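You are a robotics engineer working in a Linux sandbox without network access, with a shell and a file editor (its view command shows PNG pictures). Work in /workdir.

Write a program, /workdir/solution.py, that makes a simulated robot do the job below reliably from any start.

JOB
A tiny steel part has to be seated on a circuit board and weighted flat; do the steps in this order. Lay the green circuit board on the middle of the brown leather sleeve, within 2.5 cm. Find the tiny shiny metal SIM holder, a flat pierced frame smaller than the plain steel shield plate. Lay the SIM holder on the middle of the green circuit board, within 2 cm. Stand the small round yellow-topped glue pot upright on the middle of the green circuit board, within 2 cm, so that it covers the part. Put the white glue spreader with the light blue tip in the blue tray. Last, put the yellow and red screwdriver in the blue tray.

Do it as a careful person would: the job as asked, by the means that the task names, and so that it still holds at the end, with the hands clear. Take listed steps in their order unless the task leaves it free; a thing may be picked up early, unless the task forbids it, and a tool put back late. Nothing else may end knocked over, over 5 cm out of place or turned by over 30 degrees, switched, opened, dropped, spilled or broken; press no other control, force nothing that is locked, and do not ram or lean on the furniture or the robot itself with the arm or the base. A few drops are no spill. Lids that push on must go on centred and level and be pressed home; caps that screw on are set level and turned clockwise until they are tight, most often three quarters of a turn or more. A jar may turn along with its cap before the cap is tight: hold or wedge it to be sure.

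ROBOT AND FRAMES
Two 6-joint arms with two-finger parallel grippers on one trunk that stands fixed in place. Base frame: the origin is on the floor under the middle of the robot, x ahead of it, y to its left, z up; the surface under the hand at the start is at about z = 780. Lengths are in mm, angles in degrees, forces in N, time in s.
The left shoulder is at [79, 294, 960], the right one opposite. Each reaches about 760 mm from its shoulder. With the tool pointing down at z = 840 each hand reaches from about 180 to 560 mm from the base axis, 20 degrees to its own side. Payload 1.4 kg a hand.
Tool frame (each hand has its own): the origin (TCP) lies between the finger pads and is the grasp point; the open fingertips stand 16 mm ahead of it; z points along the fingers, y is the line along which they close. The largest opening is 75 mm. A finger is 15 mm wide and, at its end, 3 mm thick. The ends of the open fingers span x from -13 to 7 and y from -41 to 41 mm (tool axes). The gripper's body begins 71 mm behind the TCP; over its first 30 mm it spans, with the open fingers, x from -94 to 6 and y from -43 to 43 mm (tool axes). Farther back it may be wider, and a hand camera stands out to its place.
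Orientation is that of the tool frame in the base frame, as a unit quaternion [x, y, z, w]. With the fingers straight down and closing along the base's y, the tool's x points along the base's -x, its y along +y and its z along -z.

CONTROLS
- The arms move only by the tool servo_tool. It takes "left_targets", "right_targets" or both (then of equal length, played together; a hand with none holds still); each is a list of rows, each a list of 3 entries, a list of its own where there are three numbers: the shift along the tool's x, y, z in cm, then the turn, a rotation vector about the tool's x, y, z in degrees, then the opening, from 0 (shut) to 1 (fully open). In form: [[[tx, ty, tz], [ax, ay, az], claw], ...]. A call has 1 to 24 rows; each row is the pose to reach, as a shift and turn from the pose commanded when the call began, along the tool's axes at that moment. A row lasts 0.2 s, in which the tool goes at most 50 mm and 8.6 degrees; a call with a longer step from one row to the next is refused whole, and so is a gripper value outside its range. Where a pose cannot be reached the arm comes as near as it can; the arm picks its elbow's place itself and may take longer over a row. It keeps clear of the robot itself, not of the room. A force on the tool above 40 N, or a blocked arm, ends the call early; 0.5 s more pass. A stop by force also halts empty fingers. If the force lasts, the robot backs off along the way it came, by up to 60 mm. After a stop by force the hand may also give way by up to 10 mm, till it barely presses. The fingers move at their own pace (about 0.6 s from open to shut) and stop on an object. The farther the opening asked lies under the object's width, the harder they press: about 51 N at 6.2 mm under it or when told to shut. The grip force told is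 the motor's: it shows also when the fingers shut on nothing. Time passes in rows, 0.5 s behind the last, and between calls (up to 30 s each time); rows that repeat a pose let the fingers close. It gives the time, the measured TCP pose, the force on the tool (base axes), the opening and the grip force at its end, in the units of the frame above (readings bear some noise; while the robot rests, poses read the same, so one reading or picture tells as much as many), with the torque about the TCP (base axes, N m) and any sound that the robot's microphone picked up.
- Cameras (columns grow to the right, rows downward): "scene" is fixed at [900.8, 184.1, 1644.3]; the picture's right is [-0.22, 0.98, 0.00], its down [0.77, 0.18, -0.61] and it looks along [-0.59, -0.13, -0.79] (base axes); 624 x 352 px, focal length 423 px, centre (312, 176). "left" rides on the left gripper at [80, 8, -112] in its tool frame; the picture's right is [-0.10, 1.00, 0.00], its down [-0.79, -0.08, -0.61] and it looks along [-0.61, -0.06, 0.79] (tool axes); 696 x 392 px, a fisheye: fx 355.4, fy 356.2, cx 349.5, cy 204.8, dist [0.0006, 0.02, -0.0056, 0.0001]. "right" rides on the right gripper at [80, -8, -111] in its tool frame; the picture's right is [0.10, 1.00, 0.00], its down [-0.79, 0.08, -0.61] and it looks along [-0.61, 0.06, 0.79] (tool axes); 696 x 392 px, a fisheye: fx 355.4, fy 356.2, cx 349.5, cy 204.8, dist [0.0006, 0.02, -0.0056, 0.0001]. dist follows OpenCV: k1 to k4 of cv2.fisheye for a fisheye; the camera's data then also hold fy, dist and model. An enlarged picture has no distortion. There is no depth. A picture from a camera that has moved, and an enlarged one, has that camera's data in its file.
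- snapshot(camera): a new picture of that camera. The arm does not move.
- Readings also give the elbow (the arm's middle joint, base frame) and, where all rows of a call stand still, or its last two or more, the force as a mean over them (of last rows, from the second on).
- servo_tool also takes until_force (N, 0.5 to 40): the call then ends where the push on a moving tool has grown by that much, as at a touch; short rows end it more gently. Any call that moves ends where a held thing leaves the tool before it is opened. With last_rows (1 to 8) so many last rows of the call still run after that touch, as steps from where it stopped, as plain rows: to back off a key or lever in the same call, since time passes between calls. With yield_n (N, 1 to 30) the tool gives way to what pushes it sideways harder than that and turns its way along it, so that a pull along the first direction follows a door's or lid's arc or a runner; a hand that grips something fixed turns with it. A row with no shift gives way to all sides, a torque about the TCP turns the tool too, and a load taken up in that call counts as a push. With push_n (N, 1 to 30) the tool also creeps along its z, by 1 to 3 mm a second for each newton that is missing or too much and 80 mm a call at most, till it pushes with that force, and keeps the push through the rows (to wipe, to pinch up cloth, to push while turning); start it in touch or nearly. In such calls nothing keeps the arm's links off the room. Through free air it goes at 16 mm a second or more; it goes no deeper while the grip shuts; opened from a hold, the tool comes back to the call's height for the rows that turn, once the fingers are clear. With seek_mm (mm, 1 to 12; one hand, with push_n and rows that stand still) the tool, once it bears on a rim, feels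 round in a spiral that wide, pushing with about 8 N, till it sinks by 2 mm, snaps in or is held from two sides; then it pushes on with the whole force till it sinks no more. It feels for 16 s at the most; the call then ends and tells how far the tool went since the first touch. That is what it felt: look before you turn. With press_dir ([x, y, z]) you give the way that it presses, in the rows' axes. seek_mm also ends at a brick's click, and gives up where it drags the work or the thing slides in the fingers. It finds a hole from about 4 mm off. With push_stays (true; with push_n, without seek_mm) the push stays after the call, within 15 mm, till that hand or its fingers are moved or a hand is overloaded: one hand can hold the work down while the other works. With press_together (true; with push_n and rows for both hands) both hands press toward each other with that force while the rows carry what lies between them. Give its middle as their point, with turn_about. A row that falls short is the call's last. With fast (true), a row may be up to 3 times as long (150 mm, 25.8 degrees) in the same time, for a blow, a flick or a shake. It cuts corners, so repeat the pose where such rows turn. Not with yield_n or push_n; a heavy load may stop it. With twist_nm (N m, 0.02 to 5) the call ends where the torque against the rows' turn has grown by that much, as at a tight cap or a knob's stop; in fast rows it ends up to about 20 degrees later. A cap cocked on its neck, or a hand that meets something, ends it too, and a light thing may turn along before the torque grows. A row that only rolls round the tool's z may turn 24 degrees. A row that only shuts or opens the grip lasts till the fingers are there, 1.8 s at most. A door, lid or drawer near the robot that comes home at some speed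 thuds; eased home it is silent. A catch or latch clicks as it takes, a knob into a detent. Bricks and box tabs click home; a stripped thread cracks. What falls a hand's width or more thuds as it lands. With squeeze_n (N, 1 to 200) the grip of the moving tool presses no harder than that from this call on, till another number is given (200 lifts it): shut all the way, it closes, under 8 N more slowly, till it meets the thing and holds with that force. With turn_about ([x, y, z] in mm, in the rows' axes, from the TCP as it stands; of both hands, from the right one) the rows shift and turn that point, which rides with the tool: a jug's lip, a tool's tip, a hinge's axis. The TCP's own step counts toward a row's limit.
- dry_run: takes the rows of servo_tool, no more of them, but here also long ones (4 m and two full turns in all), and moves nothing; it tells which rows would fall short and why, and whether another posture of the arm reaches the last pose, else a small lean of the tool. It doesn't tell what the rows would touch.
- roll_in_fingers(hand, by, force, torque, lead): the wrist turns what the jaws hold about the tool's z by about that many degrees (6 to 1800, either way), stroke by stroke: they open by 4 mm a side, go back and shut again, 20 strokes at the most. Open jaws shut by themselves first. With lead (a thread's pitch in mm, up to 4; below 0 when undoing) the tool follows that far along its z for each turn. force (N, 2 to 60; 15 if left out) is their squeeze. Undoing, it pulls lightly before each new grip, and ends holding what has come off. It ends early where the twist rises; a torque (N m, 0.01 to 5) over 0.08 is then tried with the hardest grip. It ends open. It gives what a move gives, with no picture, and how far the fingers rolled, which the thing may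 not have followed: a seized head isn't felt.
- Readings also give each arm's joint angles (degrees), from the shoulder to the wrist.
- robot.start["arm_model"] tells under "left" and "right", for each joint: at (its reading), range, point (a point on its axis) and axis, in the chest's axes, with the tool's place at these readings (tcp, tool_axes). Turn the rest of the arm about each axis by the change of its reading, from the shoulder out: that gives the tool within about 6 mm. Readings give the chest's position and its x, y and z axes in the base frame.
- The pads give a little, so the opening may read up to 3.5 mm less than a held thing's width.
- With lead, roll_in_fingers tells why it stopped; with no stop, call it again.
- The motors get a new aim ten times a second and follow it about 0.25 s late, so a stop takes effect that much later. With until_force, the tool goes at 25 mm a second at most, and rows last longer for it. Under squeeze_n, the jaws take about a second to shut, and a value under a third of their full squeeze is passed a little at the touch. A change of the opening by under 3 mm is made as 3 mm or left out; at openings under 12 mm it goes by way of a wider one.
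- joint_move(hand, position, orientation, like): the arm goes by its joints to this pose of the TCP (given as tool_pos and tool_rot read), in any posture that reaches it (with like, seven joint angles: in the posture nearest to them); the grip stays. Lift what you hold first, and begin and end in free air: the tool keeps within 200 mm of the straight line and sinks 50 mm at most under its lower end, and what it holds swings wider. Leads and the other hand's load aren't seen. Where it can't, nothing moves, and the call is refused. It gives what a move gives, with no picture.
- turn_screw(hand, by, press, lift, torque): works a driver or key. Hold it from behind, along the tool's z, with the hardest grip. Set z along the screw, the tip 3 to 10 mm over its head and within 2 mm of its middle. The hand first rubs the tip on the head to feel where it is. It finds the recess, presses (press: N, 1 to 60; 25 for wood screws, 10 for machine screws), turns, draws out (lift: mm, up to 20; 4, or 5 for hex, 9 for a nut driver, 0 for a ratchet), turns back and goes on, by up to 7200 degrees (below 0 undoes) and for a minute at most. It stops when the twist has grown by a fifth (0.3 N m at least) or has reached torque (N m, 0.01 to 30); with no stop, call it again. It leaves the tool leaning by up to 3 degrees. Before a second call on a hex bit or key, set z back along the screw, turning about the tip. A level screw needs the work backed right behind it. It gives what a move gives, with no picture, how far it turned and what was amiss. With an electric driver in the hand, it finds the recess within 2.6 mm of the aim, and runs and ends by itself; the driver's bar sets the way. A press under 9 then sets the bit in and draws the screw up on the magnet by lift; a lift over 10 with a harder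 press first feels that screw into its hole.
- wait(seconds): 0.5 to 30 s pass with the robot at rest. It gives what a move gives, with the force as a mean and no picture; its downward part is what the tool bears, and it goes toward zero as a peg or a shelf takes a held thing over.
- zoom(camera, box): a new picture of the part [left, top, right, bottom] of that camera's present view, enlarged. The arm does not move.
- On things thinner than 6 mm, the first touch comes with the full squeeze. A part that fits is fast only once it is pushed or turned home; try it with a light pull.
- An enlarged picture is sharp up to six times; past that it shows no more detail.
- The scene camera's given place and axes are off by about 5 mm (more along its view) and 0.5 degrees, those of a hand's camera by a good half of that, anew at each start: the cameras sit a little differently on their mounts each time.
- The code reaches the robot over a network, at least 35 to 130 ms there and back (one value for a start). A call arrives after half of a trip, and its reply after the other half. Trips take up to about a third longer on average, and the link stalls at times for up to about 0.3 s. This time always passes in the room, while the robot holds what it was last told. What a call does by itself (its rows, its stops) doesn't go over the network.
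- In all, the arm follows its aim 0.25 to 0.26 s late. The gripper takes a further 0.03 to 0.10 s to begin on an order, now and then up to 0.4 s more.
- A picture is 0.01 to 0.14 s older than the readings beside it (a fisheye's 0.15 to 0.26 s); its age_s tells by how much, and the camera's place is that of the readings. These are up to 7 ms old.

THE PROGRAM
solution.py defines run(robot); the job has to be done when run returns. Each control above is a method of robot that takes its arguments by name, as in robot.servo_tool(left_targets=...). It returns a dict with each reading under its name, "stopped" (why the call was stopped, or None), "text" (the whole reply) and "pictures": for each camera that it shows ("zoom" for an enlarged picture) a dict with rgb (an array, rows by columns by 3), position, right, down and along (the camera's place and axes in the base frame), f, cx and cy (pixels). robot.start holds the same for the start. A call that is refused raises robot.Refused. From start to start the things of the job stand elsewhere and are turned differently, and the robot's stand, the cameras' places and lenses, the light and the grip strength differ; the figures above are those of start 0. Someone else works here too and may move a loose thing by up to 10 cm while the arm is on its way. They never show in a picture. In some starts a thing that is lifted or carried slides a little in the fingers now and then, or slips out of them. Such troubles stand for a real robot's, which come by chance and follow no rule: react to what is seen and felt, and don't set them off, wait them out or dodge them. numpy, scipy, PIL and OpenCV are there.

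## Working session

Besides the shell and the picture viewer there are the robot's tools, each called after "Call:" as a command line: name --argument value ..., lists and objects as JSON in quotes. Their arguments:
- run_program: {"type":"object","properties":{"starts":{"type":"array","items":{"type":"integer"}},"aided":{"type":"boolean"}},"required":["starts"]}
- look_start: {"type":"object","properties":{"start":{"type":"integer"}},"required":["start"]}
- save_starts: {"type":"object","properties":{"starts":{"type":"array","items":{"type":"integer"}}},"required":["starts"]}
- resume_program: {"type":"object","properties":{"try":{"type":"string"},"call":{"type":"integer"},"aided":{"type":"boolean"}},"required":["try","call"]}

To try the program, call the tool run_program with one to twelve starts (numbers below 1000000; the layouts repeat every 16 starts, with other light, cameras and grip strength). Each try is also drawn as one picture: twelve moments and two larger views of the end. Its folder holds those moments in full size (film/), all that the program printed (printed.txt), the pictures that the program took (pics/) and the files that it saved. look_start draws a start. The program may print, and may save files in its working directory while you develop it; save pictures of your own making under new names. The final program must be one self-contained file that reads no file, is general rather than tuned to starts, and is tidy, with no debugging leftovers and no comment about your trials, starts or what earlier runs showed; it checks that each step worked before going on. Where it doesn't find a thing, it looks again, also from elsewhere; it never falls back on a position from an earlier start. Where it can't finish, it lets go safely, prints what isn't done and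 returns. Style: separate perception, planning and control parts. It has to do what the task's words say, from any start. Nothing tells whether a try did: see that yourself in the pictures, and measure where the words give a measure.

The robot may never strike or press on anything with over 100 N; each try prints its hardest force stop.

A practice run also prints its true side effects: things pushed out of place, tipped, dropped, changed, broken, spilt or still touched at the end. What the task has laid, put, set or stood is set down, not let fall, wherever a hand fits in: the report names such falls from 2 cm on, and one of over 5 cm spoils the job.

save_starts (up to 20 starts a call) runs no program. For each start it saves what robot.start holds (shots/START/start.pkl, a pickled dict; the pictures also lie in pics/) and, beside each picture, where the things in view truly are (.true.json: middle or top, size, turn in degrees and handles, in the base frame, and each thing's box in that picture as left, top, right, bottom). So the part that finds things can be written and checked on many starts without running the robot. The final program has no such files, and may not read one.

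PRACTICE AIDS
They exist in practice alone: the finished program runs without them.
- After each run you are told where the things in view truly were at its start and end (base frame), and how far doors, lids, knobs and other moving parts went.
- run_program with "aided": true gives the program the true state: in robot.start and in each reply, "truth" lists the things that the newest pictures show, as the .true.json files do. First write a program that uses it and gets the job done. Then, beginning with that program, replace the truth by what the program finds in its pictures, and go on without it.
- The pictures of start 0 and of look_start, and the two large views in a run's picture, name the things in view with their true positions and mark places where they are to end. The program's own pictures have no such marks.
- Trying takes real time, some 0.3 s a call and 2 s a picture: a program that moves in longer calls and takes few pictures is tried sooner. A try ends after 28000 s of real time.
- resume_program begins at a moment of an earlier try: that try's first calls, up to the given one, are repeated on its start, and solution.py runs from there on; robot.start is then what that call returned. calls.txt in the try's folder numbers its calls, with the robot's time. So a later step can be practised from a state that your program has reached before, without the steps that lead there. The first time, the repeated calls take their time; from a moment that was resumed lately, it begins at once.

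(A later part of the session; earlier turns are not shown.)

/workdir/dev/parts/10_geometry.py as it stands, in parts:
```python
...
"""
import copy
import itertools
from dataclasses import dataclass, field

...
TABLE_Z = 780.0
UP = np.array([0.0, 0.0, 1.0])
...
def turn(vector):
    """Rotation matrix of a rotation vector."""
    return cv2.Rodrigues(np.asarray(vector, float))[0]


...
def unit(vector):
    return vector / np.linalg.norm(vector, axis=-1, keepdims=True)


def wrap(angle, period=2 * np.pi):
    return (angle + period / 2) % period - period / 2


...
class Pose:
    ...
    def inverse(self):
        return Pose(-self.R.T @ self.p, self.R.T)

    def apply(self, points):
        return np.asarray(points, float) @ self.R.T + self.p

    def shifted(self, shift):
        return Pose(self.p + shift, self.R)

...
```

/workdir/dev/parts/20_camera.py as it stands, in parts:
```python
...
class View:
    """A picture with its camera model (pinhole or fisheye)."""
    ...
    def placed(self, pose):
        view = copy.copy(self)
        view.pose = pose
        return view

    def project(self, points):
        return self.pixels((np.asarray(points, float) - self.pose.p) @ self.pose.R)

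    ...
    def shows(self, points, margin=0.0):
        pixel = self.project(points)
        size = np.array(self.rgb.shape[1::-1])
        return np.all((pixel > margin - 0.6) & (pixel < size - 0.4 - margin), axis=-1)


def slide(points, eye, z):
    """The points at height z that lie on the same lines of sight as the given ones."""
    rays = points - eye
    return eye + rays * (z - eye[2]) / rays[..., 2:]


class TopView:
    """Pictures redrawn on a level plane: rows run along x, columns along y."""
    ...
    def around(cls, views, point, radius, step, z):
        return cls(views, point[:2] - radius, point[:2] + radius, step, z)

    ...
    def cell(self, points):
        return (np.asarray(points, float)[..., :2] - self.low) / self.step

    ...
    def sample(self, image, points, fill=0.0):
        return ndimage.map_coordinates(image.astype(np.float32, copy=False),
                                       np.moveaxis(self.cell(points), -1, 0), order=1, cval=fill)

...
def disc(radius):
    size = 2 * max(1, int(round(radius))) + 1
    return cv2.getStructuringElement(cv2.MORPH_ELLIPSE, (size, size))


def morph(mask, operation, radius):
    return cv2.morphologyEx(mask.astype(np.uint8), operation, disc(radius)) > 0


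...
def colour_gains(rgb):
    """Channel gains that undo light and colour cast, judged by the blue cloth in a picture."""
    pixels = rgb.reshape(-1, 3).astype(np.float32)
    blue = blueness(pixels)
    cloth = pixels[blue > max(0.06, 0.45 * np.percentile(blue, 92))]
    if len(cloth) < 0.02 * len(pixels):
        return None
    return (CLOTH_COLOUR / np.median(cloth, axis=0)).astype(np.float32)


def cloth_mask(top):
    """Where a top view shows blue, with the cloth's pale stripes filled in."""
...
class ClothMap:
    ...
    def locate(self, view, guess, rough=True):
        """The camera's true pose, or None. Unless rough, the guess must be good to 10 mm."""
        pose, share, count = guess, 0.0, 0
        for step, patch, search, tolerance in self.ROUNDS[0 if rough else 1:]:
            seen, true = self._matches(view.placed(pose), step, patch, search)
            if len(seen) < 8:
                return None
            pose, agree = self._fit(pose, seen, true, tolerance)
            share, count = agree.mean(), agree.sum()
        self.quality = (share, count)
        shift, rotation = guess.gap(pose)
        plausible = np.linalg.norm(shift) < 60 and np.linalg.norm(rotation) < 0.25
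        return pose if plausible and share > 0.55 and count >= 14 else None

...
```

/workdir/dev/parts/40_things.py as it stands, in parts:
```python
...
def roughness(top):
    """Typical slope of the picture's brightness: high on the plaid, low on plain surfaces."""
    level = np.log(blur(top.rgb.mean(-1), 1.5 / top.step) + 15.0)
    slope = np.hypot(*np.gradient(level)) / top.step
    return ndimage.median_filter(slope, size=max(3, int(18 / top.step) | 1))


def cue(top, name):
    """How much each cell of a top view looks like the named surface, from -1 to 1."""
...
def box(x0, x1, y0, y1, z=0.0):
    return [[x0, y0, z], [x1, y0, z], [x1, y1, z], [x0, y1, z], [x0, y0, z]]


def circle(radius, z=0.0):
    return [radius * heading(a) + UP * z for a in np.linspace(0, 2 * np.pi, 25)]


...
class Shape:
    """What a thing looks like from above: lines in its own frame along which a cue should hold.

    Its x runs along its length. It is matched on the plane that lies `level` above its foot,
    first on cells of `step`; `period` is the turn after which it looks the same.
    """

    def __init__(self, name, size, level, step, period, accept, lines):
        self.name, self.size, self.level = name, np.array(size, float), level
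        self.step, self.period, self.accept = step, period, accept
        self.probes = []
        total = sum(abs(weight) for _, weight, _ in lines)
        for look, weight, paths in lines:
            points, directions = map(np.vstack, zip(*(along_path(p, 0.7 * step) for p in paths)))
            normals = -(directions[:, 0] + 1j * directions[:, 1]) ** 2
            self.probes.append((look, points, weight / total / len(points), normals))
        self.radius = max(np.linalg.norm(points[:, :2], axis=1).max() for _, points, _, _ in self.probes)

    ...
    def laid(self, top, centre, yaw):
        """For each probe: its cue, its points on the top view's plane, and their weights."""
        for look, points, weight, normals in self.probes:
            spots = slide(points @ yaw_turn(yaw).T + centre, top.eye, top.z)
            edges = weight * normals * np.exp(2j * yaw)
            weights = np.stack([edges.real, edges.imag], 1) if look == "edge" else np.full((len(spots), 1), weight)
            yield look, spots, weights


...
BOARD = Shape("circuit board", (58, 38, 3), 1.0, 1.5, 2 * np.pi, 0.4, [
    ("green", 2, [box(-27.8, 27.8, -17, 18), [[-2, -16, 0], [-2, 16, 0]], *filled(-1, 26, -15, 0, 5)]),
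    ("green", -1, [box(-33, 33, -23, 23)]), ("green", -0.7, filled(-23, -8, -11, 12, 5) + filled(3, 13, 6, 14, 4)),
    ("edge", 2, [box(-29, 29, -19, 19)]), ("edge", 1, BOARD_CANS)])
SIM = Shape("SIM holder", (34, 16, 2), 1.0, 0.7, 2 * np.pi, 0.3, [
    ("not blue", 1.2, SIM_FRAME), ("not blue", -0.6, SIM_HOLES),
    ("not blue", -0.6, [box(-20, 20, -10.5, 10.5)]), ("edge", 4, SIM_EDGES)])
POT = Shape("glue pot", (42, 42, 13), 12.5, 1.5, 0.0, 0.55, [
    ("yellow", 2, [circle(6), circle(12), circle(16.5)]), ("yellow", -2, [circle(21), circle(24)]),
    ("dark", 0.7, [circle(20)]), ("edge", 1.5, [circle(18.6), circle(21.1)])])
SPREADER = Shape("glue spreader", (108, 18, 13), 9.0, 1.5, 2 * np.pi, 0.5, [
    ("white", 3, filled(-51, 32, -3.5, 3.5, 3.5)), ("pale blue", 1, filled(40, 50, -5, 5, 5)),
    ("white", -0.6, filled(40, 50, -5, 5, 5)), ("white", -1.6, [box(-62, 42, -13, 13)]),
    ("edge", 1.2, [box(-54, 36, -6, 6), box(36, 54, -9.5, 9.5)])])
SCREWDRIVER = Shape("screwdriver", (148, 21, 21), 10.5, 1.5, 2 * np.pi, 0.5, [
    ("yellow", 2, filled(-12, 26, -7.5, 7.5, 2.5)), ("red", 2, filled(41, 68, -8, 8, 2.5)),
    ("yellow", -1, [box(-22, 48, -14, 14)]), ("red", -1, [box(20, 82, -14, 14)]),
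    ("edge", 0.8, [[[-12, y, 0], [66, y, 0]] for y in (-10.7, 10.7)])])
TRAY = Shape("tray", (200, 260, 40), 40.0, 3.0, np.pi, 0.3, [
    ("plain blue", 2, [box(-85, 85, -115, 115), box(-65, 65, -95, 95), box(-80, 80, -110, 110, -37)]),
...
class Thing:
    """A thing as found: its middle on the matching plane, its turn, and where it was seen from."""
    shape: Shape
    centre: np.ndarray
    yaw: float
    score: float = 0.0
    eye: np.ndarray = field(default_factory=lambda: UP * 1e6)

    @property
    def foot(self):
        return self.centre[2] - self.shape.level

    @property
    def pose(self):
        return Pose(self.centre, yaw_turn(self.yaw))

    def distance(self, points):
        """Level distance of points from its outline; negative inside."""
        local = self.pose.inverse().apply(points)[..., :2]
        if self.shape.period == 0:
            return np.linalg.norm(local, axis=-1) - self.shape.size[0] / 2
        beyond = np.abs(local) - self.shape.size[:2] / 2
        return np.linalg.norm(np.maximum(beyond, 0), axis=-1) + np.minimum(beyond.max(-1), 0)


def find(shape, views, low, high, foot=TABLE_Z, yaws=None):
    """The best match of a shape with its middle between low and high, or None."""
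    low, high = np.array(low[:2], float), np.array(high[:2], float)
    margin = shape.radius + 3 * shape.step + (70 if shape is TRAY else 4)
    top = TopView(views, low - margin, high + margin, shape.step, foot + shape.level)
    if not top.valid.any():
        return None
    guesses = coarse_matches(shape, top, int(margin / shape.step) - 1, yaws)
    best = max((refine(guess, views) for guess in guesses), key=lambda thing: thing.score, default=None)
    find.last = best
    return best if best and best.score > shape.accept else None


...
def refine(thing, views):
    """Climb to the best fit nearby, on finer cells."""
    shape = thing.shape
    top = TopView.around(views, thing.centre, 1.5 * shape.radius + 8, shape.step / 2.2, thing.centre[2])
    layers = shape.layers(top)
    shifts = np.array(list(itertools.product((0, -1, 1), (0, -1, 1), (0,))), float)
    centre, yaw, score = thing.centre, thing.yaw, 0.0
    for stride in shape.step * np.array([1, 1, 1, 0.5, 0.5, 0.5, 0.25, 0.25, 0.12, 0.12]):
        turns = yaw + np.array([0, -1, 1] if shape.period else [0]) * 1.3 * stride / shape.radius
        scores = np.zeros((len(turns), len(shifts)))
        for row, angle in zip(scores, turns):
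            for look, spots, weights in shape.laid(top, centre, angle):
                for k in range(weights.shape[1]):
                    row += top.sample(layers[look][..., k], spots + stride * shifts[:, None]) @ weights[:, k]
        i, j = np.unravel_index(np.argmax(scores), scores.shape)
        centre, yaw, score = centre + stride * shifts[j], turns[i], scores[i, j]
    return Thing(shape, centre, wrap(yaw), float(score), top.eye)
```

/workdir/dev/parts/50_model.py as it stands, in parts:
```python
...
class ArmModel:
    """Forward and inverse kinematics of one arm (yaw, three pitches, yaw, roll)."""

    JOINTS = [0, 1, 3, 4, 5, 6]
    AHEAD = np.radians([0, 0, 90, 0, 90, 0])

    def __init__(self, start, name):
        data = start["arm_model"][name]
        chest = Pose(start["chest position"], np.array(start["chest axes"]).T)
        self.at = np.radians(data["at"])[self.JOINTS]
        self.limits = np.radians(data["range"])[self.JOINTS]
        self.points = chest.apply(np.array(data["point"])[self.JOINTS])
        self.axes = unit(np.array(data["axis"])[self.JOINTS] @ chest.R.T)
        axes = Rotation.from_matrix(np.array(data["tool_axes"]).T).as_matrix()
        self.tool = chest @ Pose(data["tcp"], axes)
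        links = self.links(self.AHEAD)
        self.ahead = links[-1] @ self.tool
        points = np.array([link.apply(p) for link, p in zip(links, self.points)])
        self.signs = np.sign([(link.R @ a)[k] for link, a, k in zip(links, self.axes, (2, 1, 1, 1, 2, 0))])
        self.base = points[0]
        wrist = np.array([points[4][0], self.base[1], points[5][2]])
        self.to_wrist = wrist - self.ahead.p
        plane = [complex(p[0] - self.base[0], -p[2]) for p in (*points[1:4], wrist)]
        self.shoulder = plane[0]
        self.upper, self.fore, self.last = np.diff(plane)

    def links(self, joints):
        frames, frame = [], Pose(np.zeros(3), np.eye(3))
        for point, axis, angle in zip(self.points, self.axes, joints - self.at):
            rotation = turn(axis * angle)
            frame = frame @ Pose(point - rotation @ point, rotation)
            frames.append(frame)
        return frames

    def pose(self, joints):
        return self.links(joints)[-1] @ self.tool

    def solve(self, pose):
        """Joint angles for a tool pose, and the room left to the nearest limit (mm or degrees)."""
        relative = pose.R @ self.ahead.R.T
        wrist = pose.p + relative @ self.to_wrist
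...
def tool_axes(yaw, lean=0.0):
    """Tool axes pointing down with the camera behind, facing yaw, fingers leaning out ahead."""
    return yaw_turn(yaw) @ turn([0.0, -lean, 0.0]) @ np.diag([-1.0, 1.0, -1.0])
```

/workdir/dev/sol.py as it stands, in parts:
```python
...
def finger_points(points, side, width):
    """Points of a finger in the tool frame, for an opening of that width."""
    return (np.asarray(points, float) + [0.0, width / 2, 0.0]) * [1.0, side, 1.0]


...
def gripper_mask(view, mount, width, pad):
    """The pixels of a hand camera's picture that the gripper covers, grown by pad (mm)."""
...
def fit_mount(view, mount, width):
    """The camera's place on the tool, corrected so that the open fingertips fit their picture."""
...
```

```bash
cd /workdir; cat > dev/parts/45_eyes.py <<'E'


# ======================================================================================
# Perception: taking pictures of the bench
# ======================================================================================

BENCH_LOW, BENCH_HIGH = np.array([180.0, -560.0]), np.array([840.0, 600.0])
TALLEST = 76.0


def bench_grid(step):
    x, y = np.mgrid[BENCH_LOW[0]:BENCH_HIGH[0]:step, BENCH_LOW[1]:BENCH_HIGH[1]:step]
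    return np.stack([x, y, np.full(x.shape, TABLE_Z)], axis=-1)


def snapshot(robot, camera):
    view = View(robot.snapshot(camera=camera)["pictures"][camera])
    view.gains = colour_gains(view.rgb)
    return view


def enlarged(robot, camera, whole, low, high):
    size = whole.rgb.shape[1::-1]
    box_ = [float(v) for v in (*np.clip(low, 0, size), *np.clip(high, 0, size))]
    view = View(robot.zoom(camera=camera, box=box_)["pictures"]["zoom"]).placed(whole.pose)
    view.gains = whole.gains
    return view


def scene_mosaic(robot):
    """The bench in the scene camera's sharpest enlargements."""
    whole = snapshot(robot, "scene")
    tile = np.array(whole.rgb.shape[1::-1]) / 6
    spots = bench_grid(10.0).reshape(-1, 3)
    tiles, counts = np.unique(whole.project(spots[whole.shows(spots, 1.0)]) // tile, axis=0, return_counts=True)
    return [enlarged(robot, "scene", whole, index * tile, (index + 1) * tile) for index in tiles[counts > 3]]


class HandCamera:
    """A hand's camera: it tells where the tool truly is and finds things from close by."""

    def __init__(self, robot, name, reading):
        self.robot, self.name = robot, name
        self.view = View(robot.start["pictures"][name])
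        self.mount = reading.inverse() @ self.view.pose
        self.mount_fitted = False
        self.width = FULL_OPENING

    def fit(self, width):
        """Measure the camera's place on the tool; the fingers must be open and empty."""
        tips = np.vstack([finger_points(FINGER_OUTLINE, side, width) for side in (-1, 1)])
        pixels = self.view.pixels(self.mount.inverse().apply(tips))
        view = enlarged(self.robot, self.name, self.view, pixels.min(0) - 45, pixels.max(0) + 45)
        mount = fit_mount(view, self.mount, width)
        if mount is not None:
            self.mount, self.mount_fitted = mount, True

    def look(self, cloth, tool, width, rough):
        """Take a picture; gives the tool's true pose, or None where too little cloth shows."""
        self.width = width
        view = snapshot(self.robot, self.name)
        view.hidden = gripper_mask(view, self.mount, width, 1.5)
        pose = cloth.locate(view, tool @ self.mount, rough)
        self.view = view.placed(pose or tool @ self.mount)
        return pose and pose @ self.mount.inverse()

    def close_up(self, point, radius):
        """The last picture, or an enlargement if a part of it holds all that is wanted."""
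        half = radius * self.view.focal[0] / np.linalg.norm(point - self.view.pose.p)
        if half > 170 or not self.view.shows(point):
            return self.view
        pixel = self.view.project(point)
        view = enlarged(self.robot, self.name, self.view, pixel - half, pixel + half)
        view.hidden = gripper_mask(view, self.mount, self.width, 0.5)
        return view

    def see(self, expected, radius, turn_by=np.pi, cover=None):
        """The thing as found within radius of where it is expected, or None."""
        shape, centre = expected.shape, expected.centre
        view = self.close_up(centre, radius + shape.radius + 4)
        return find(shape, [covered(view, cover)], centre - radius, centre + radius,
                    expected.foot, (expected.yaw, turn_by))


def covered(view, thing):
    """The view with what a thing hides left out."""
    if thing is None:
        return view
    view = copy.copy(view)
    view.hidden = np.zeros(view.rgb.shape[:2], np.uint8) if view.hidden is None else view.hidden.copy()
    pixels = np.clip(view.project(thing.corners(1.0)), -3000, 3000).astype(np.int32)
    cv2.fillConvexPoly(view.hidden, cv2.convexHull(pixels), 1)
    return view


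def sight_crossing(a, b):
    """Where the lines of sight to two sightings of one thing come nearest to each other."""
    rays = np.stack([unit(a.centre - a.eye), -unit(b.centre - b.eye)], axis=1)
    lengths = np.linalg.lstsq(rays, b.eye - a.eye, rcond=None)[0]
    return b.eye - rays[:, 1] * lengths[1]


def clutter_heights(views, things, step):
    """How high whatever else stands on the bench can be at most, on the bench grid.

    Anything but bare cloth counts as a thing. It cannot reach higher than where the line of
    sight passes over it to bare cloth again.
    """
    top = TopView(views, BENCH_LOW - 90, BENCH_HIGH + 90, step, TABLE_Z)
    bare = morph(cloth_mask(top) & (roughness(top) > 0.007), cv2.MORPH_OPEN, 6 / step)
    table = np.zeros(top.shape, np.uint8)
    cv2.fillConvexPoly(table, cv2.convexHull(np.argwhere(bare)[:, ::-1].astype(np.int32)), 1)
    before_edge = np.cumsum(table, axis=0) < 10 / step
    free = (bare | before_edge & table.any(axis=0)).astype(np.uint8)
    for thing in things:
        cells = top.cell(slide(thing.corners(8.0), top.eye, TABLE_Z))
        cv2.fillConvexPoly(free, cv2.convexHull(cells[:, ::-1].astype(np.int32)), 1)
    free = morph(morph(free, cv2.MORPH_CLOSE, 9 / step), cv2.MORPH_DILATE, 2 / step)
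    spots = bench_grid(step)
    heights = np.full(spots.shape[:2], TALLEST, np.float32)
    for height in np.arange(TALLEST, -1, -4.0):
        heights[top.sample(free, slide(spots + UP * height, top.eye, TABLE_Z)) > 0.5] = height
    return heights


def tray_contents(views, tray, step):
    """Where something lies on the tray's floor, on the bench grid."""
    spots = bench_grid(step) + UP * (TRAY_FLOOR + 3)
    top = TopView.around(views, tray.centre, TRAY.radius, step, spots[0, 0, 2])
    other = top.valid & (cue(top, "not blue") > 0)
    other = morph(morph(other, cv2.MORPH_OPEN, 2 / step), cv2.MORPH_CLOSE, 8 / step)
    in_sight = tray.distance(slide(spots, top.eye, tray.centre[2])) < -8
    return (top.sample(other, spots) > 0.5) & (tray.distance(spots) < -12) & in_sight
E
cat > dev/parts/55_obstacles.py <<'E'


# ======================================================================================
# Planning: obstacles
# ======================================================================================

GRID_STEP = 2.0


def block(xs, ys, zs, spacing):
    """Points that fill a box."""
    return np.array(list(itertools.product(*(
        np.linspace(low, high, int(np.ceil((high - low) / spacing)) + 1) for low, high in (xs, ys, zs)))))


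@functools.cache
def hand_points(width):
    """Points on the outside of a hand with that opening, in the tool frame."""
    parts = []
    for z in (16, 12, 8, 2, -6, -16, -26, -36, -44, -52, -66):
        front, back, outer = (np.interp(-z, -FINGER_SECTIONS[:, 0], FINGER_SECTIONS[:, k]) for k in (1, 2, 3))
        section = block((back, front), (0, outer), (z, z), 7 if z > -10 else 14)
        parts += [finger_points(section, side, width) for side in (-1, 1)]
    parts.append(block((-94, 6), (-43, 43), (-88, -66), 22))
    parts.append(block((-72, -16), (-28, 28), (-190, -110), 28))
    parts.append(block((10, 98), (-20, 20), (-132, -108), 22))
    return np.vstack(parts)


class HeightMap:
    """Heights above the table on the bench grid."""

    RADII = np.array([0.0, 2.0, 5.0, 9.0, 14.0, 22.0])

    def __init__(self, heights):
        tops = np.where(heights > 0, heights + TABLE_Z, 0).astype(np.float32)
        self.grown = np.stack([tops] + [cv2.dilate(tops, disc(r / GRID_STEP)) for r in self.RADII[1:]], axis=-1)

    def tops(self, points):
        """For each point and each of the radii: the highest top that near."""
        cells = np.clip(np.round((points[:, :2] - BENCH_LOW) / GRID_STEP), 0, np.array(self.grown.shape[:2]) - 1)
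        return self.grown[tuple(cells.astype(int).T)]

    def clearances(self, points):
        """About how far each point is from the nearest obstacle; negative inside one."""
        above = points[:, 2:] - self.tops(points)
        beside = np.hypot(self.RADII[:-1], np.maximum(above[:, 1:], 0)).min(axis=1)
        return np.minimum(np.minimum(above[:, 0], beside), self.RADII[-1])


class Obstacles:
    """The known things, which must not be touched, and the clutter, whose height is a bound."""

    def __init__(self, things, clutter, contents):
        spots = bench_grid(GRID_STEP)
        heights = np.where(contents, TRAY_FLOOR + 7.0, 0.0)
        for thing in things:
            distance = thing.distance(spots)
            solid = (distance < 0) & ((distance > -TRAY_WALL) | (thing.shape is not TRAY))
            heights[solid] = np.maximum(heights[solid], thing.top - TABLE_Z)
        self.known, self.clutter = HeightMap(heights), HeightMap(clutter)

    def cost(self, points, wanted=10.0):
        """Grows as the points come near obstacles; steeply where they would meet a known one."""
        known = self.known.clearances(points).min()
        clutter = np.maximum(12.0 - self.clutter.clearances(points), 0)
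        return (3.0 * max(wanted - known, 0) + 40.0 * max(2.0 - known, 0)
                + 0.5 * clutter.max() + 5.0 * clutter.mean())

    def lift(self, points, margin):
        """How far the points must be raised to pass over everything."""
        tops = np.maximum(self.known.tops(points)[:, -2], self.clutter.tops(points)[:, -3])
        return (np.maximum(tops, TABLE_Z) + margin - points[:, 2]).max()
E
cat > dev/parts/60_plan.py <<'E'


# ======================================================================================
# Planning: grasps, places and paths
# ======================================================================================

PAD_END = 18.6
IMPOSSIBLE = 1e4


@dataclass(frozen=True)
class Handling:
    """How a thing is taken.

    Each grip is (place along the thing, turn of the jaws, width there, cost). The fingertips
    end `tip_gap` above its foot; at zero they feel for the surface. A round thing may be taken
    from any side of its axis, and then `tip_gap` is how far they reach past the axis.
    """
    grips: tuple
    tip_gap: float
    slack: float
    squeeze: float
    lean_cost: float
    tolerance: float


HANDLING = {
    BOARD: Handling(((0, 0, 38, 0), (0, 90, 58, 12)), 0.0, 9.0, 15.0, 1.0, 5.0),
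    SIM: Handling(((-16, 0, 19.5, 0),), 0.0, 8.0, 7.0, 2.5, 2.5),
    POT: Handling(tuple((0, angle, 42, 0) for angle in range(0, 180, 15)), 2.5, 10.0, 20.0, 0.7, 4.0),
    SPREADER: Handling(((-3, 0, 11, 0), (-22, 0, 11, 15), (16, 0, 11, 15)), 2.5, 11.0, 20.0, 0.7, 5.0),
    SCREWDRIVER: Handling(((50, 0, 21, 0),), 8.0, 7.0, 45.0, 0.4, 3.5),
}


@dataclass
class Grasp:
    """A way to hold a thing: the tool's pose in the thing's frame, and the jaws' widths."""
    hold: Pose
    width: float
    opening: float
    spin: float
    cost: float

    def approach(self, pose):
        """The direction in which the tool backs away from the thing at that pose."""
        closing = (pose @ self.hold).R[:, 1]
        return unit(UP - closing * closing[2])


def grasps(shape):
    way = HANDLING[shape]
    spins = range(-75, 76, 5) if shape.round else [0]
    leans = range(-50, 51, 10) if shape.round else (-15, -10, -5, 0, 4, 8, 12, 16, 20, 25, 30, 36, 44)
    for (place, angle, width, cost), flip, spin, lean in itertools.product(way.grips, (0, 180), spins, leans):
        axes = turn([np.radians(spin), 0, 0]) @ tool_axes(np.radians(angle + flip), np.radians(lean))
        if shape.round:
            origin = [place, 0, 0] - axes[:, 2] * (TIP_Z - way.tip_gap)
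        else:
            origin = [place, 0, 0] - axes @ [3.5 * np.clip(lean / 12, -1, 1), 0, TIP_Z]
            origin[2] = way.tip_gap - shape.level - (axes @ [5.5 * np.sign(lean), 0, PAD_END])[2]
        yield Grasp(Pose(origin, axes), width, min(width + 2 * way.slack, FULL_OPENING), np.radians(spin),
                    cost + way.lean_cost * (abs(lean) + abs(spin)))


def pose_cost(arm, grasp, pose, obstacles):
    """What speaks against holding a thing at that pose: little reach to spare, or obstacles."""
    tool = pose @ grasp.hold
    room = min(arm.room(tool), arm.room(tool.shifted(12 * grasp.approach(pose))) + 2)
    if room < 6:
        return IMPOSSIBLE
    return 1.5 * max(22 - room, 0) + obstacles.cost(tool.apply(hand_points(grasp.opening)))


def ranked_grasps(arm, thing, obstacles):
    rated = [(g.cost + pose_cost(arm, g, thing.pose, obstacles), g) for g in grasps(thing.shape)]
    return sorted((pair for pair in rated if pair[0] < IMPOSSIBLE), key=lambda pair: pair[0])


def best_place(arm, grasp, places, obstacles):
    """The cost and pose of the best of the places, given as such pairs, cheapest first."""
    best = (IMPOSSIBLE, None)
    spins = (0, -20, 20, -40, 40) if grasp.spin else (0,)
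    for (cost, pose), spin in itertools.product(places, spins):
        if cost + 0.5 * abs(spin) < best[0]:
            pose = Pose(pose.p, pose.R @ turn([np.radians(spin) - grasp.spin, 0, 0]))
            cost += 0.5 * abs(spin) + pose_cost(arm, grasp, pose, obstacles)
            best = min(best, (cost, pose), key=lambda pair: pair[0])
    return best


def places_on(shape, base):
    """Poses of a thing on the middle of another; lengthwise looks best."""
    centre = np.array([*base.centre[:2], base.top + shape.level])
    places = [(6.0 * abs(np.sin(angle)) * bool(shape.period), Pose(centre, yaw_turn(base.yaw + angle)))
              for angle in np.radians(np.arange(0, 360, 15))]
    return sorted(places, key=lambda pair: pair[0])


def free_places(shape, centres, yaws, obstacles, count):
    """The poses, among the given middles and turns, that leave a thing the most space."""
    body = body_points(shape)
    rated = [(obstacles.cost(pose.apply(body), 20.0), pose)
             for pose in (Pose(c, yaw_turn(yaw)) for c, yaw in itertools.product(centres, yaws))]
    return sorted(rated, key=lambda pair: pair[0])[:count]


def places_in(shape, tray, obstacles):
    floor = tray.foot + TRAY_FLOOR + shape.level - tray.centre[2]
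    centres = tray.pose.apply(block((-64, 64), (-96, 96), (floor, floor), 8))
    return free_places(shape, centres, tray.yaw + np.radians([0, 90, 180, 270]), obstacles, 120)


def relay_places(shape, arm, obstacles):
    """Poses on the bare table from which that arm can take the thing with an upright hand."""
    spots = bench_grid(24.0).reshape(-1, 3)
    reach = np.linalg.norm(spots[:, :2] - arm.base[:2], axis=1)
    bare = obstacles.on_table(spots, shape.radius)
    centres = spots[bare & (reach > 300) & (reach < 440)] + UP * shape.level
    return free_places(shape, centres, np.radians(np.arange(0, 360, 45)), obstacles, 400)


@functools.cache
def body_points(shape):
    """Points on a thing's underside, in its own frame."""
    x, y = shape.size[:2] / 2
    return block((-x, x), (-y, y), (-shape.level, -shape.level), 8)


@dataclass
class Plan:
    cost: float
    arm: ArmModel
    grasp: Grasp
    place: Pose


def plan_move(arm, thing, places, obstacles):
    """The best way for an arm to bring a thing to one of the places."""
    best = Plan(IMPOSSIBLE, arm, None, None)
    for cost, grasp in ranked_grasps(arm, thing, obstacles)[:30]:
        if cost < best.cost:
            place_cost, place = best_place(arm, grasp, places, obstacles)
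            best = min(best, Plan(cost + place_cost, arm, grasp, place), key=lambda plan: plan.cost)
    return best


def plan_path(arm, start, end, points, obstacles, margin):
    """Tool poses from start to end that keep the points (tool frame) above the obstacles."""
    first, last = arm.joints(start), arm.joints(end)
    shares = np.linspace(0, 1, 2 + int(np.degrees(np.abs(last - first).max()) / 2.5))
    path = [start] + [arm.pose(first + (last - first) * share) for share in shares[1:-1]] + [end]
    heights = np.array([pose.p[2] + obstacles.lift(pose.apply(points), margin) for pose in path])
    heights = np.maximum(heights, start.p[2] + (end.p[2] - start.p[2]) * shares)
    heights = np.minimum(np.maximum.accumulate(heights), np.maximum.accumulate(heights[::-1])[::-1])
    heights = ndimage.uniform_filter1d(ndimage.maximum_filter1d(heights, 5), 5)
    raised = [arm.within_reach(pose.shifted(UP * (z - pose.p[2]))) for pose, z in zip(path, heights)]
    return [start] + raised + [end]
E
python - <<'E'
import re
p='/workdir/dev/parts/50_model.py';s=open(p).read()
s=s.replace('''    """Forward and inverse kinematics of one arm (yaw, three pitches, yaw, roll)."""
''','''    """Kinematics of one arm (yaw, three pitches, yaw, roll) and the error of its readings."""
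''')
s=s.replace('''        data = start["arm_model"][name]
''','''        self.name = name
        self.shift, self.twist = np.zeros(3), np.eye(3)
        data = start["arm_model"][name]
''')
s=s.replace('''    def pose(self, joints):
        return self.links(joints)[-1] @ self.tool

    def solve(self, pose):
        """Joint angles for a tool pose, and the room left to the nearest limit (mm or degrees)."""
''','''    def calibrate(self, reading, true):
        self.shift, self.twist = true.p - reading.p, reading.R.T @ true.R

    def true(self, reading):
        return Pose(reading.p + self.shift, reading.R @ self.twist)

    def reading(self, true):
        return Pose(true.p - self.shift, true.R @ self.twist.T)

    def pose(self, joints):
        return self.true(self.links(joints)[-1] @ self.tool)

    def joints(self, pose):
        return self.solve(self.reading(pose))[0]

    def room(self, pose):
        return self.solve(self.reading(pose))[1]

    def within_reach(self, pose):
        """The pose, moved toward the arm's comfortable distance as far as is needed to reach it."""
        out = (pose.p - self.base) * [1, 1, 0]
        way = unit(out) * np.sign(380 - np.linalg.norm(out))
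        tries = (pose.shifted(way * distance) for distance in range(0, 120, 3))
        return next((near for near in tries if self.room(near) > 4), pose)

    def solve(self, pose):
        """Joint angles for a pose as read, and the room left to the nearest limit (mm or degrees)."""
''')
open(p,'w').write(s)
p='/workdir/dev/parts/10_geometry.py';s=open(p).read()
s=s.replace('import copy\n','import copy\nimport functools\n').replace('dataclass, field','dataclass, field, replace')
open(p,'w').write(s)
p='/workdir/dev/parts/20_camera.py';s=open(p).read()
s=s.replace('''    if len(cloth) < 0.02 * len(pixels):
        return None
''','''    if len(cloth) < 0.02 * len(pixels):
        return np.ones(3, np.float32)
''').replace("        self.quality = (share, count)\n","")
open(p,'w').write(s)
p='/workdir/dev/parts/40_things.py';s=open(p).read()
s=s.replace('''    first on cells of `step`; `period` is the turn after which it looks the same.
''','''    first on cells of `step`; `period` is the turn after which it looks the same. The lines of
    a round thing turn about its axis to face the camera.
''')
s=s.replace("def __init__(self, name, size, level, step, period, accept, lines):","def __init__(self, name, size, level, step, period, accept, lines, round_=False):")
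s=s.replace("self.step, self.period, self.accept = step, period, accept","self.step, self.period, self.accept, self.round = step, period, accept, round_")
s=s.replace('''        for look, points, weight, normals in self.probes:
            spots = slide(points @ yaw_turn(yaw).T + centre, top.eye, top.z)
''','''        axes = yaw_turn(yaw)
        if self.round:
            axes[:, 1] = unit(np.cross(top.eye - centre, axes[:, 0]))
        for look, points, weight, normals in self.probes:
            spots = slide(points @ axes.T + centre, top.eye, top.z)
''')
s=s.replace("for y in (-10.7, 10.7)])])","for y in (-10.7, 10.7)])], round_=True)")
s=s.replace('''TRAY = Shape("tray"''','''TRAY_FLOOR, TRAY_WALL = 3.0, 7.0
TRAY = Shape("tray"''')
s=s.replace('''    @property
    def pose(self):
        return Pose(self.centre, yaw_turn(self.yaw))
''','''    @property
    def top(self):
        return self.foot + self.shape.size[2]

    @property
    def pose(self):
        return Pose(self.centre, yaw_turn(self.yaw))

    def at(self, pose):
        return replace(self, centre=pose.p, yaw=np.arctan2(pose.R[1, 0], pose.R[0, 0]))

    def corners(self, pad):
        """Points that span its body, grown sideways by pad."""
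        x, y = self.shape.size[:2] / 2 + pad
        outline = np.array(box(-x, x, -y, y) if self.shape.period else circle(x))
        return self.pose.apply(np.vstack([outline + UP * (z - self.centre[2]) for z in (self.foot, self.top)]))
''')
s=s.replace("    find.last = best\n","")
s=s.replace('''    return Thing(shape, centre, wrap(yaw), float(score), top.eye)''','''    shown = sum(top.sample(top.valid, spots) @ np.linalg.norm(weights, axis=1)
                for _, spots, weights in shape.laid(top, centre, yaw))
    return Thing(shape, centre, wrap(yaw), float(score / np.sqrt(max(shown, 0.3))), top.eye)''')
open(p,'w').write(s)
E
```

```text
(no output)
```

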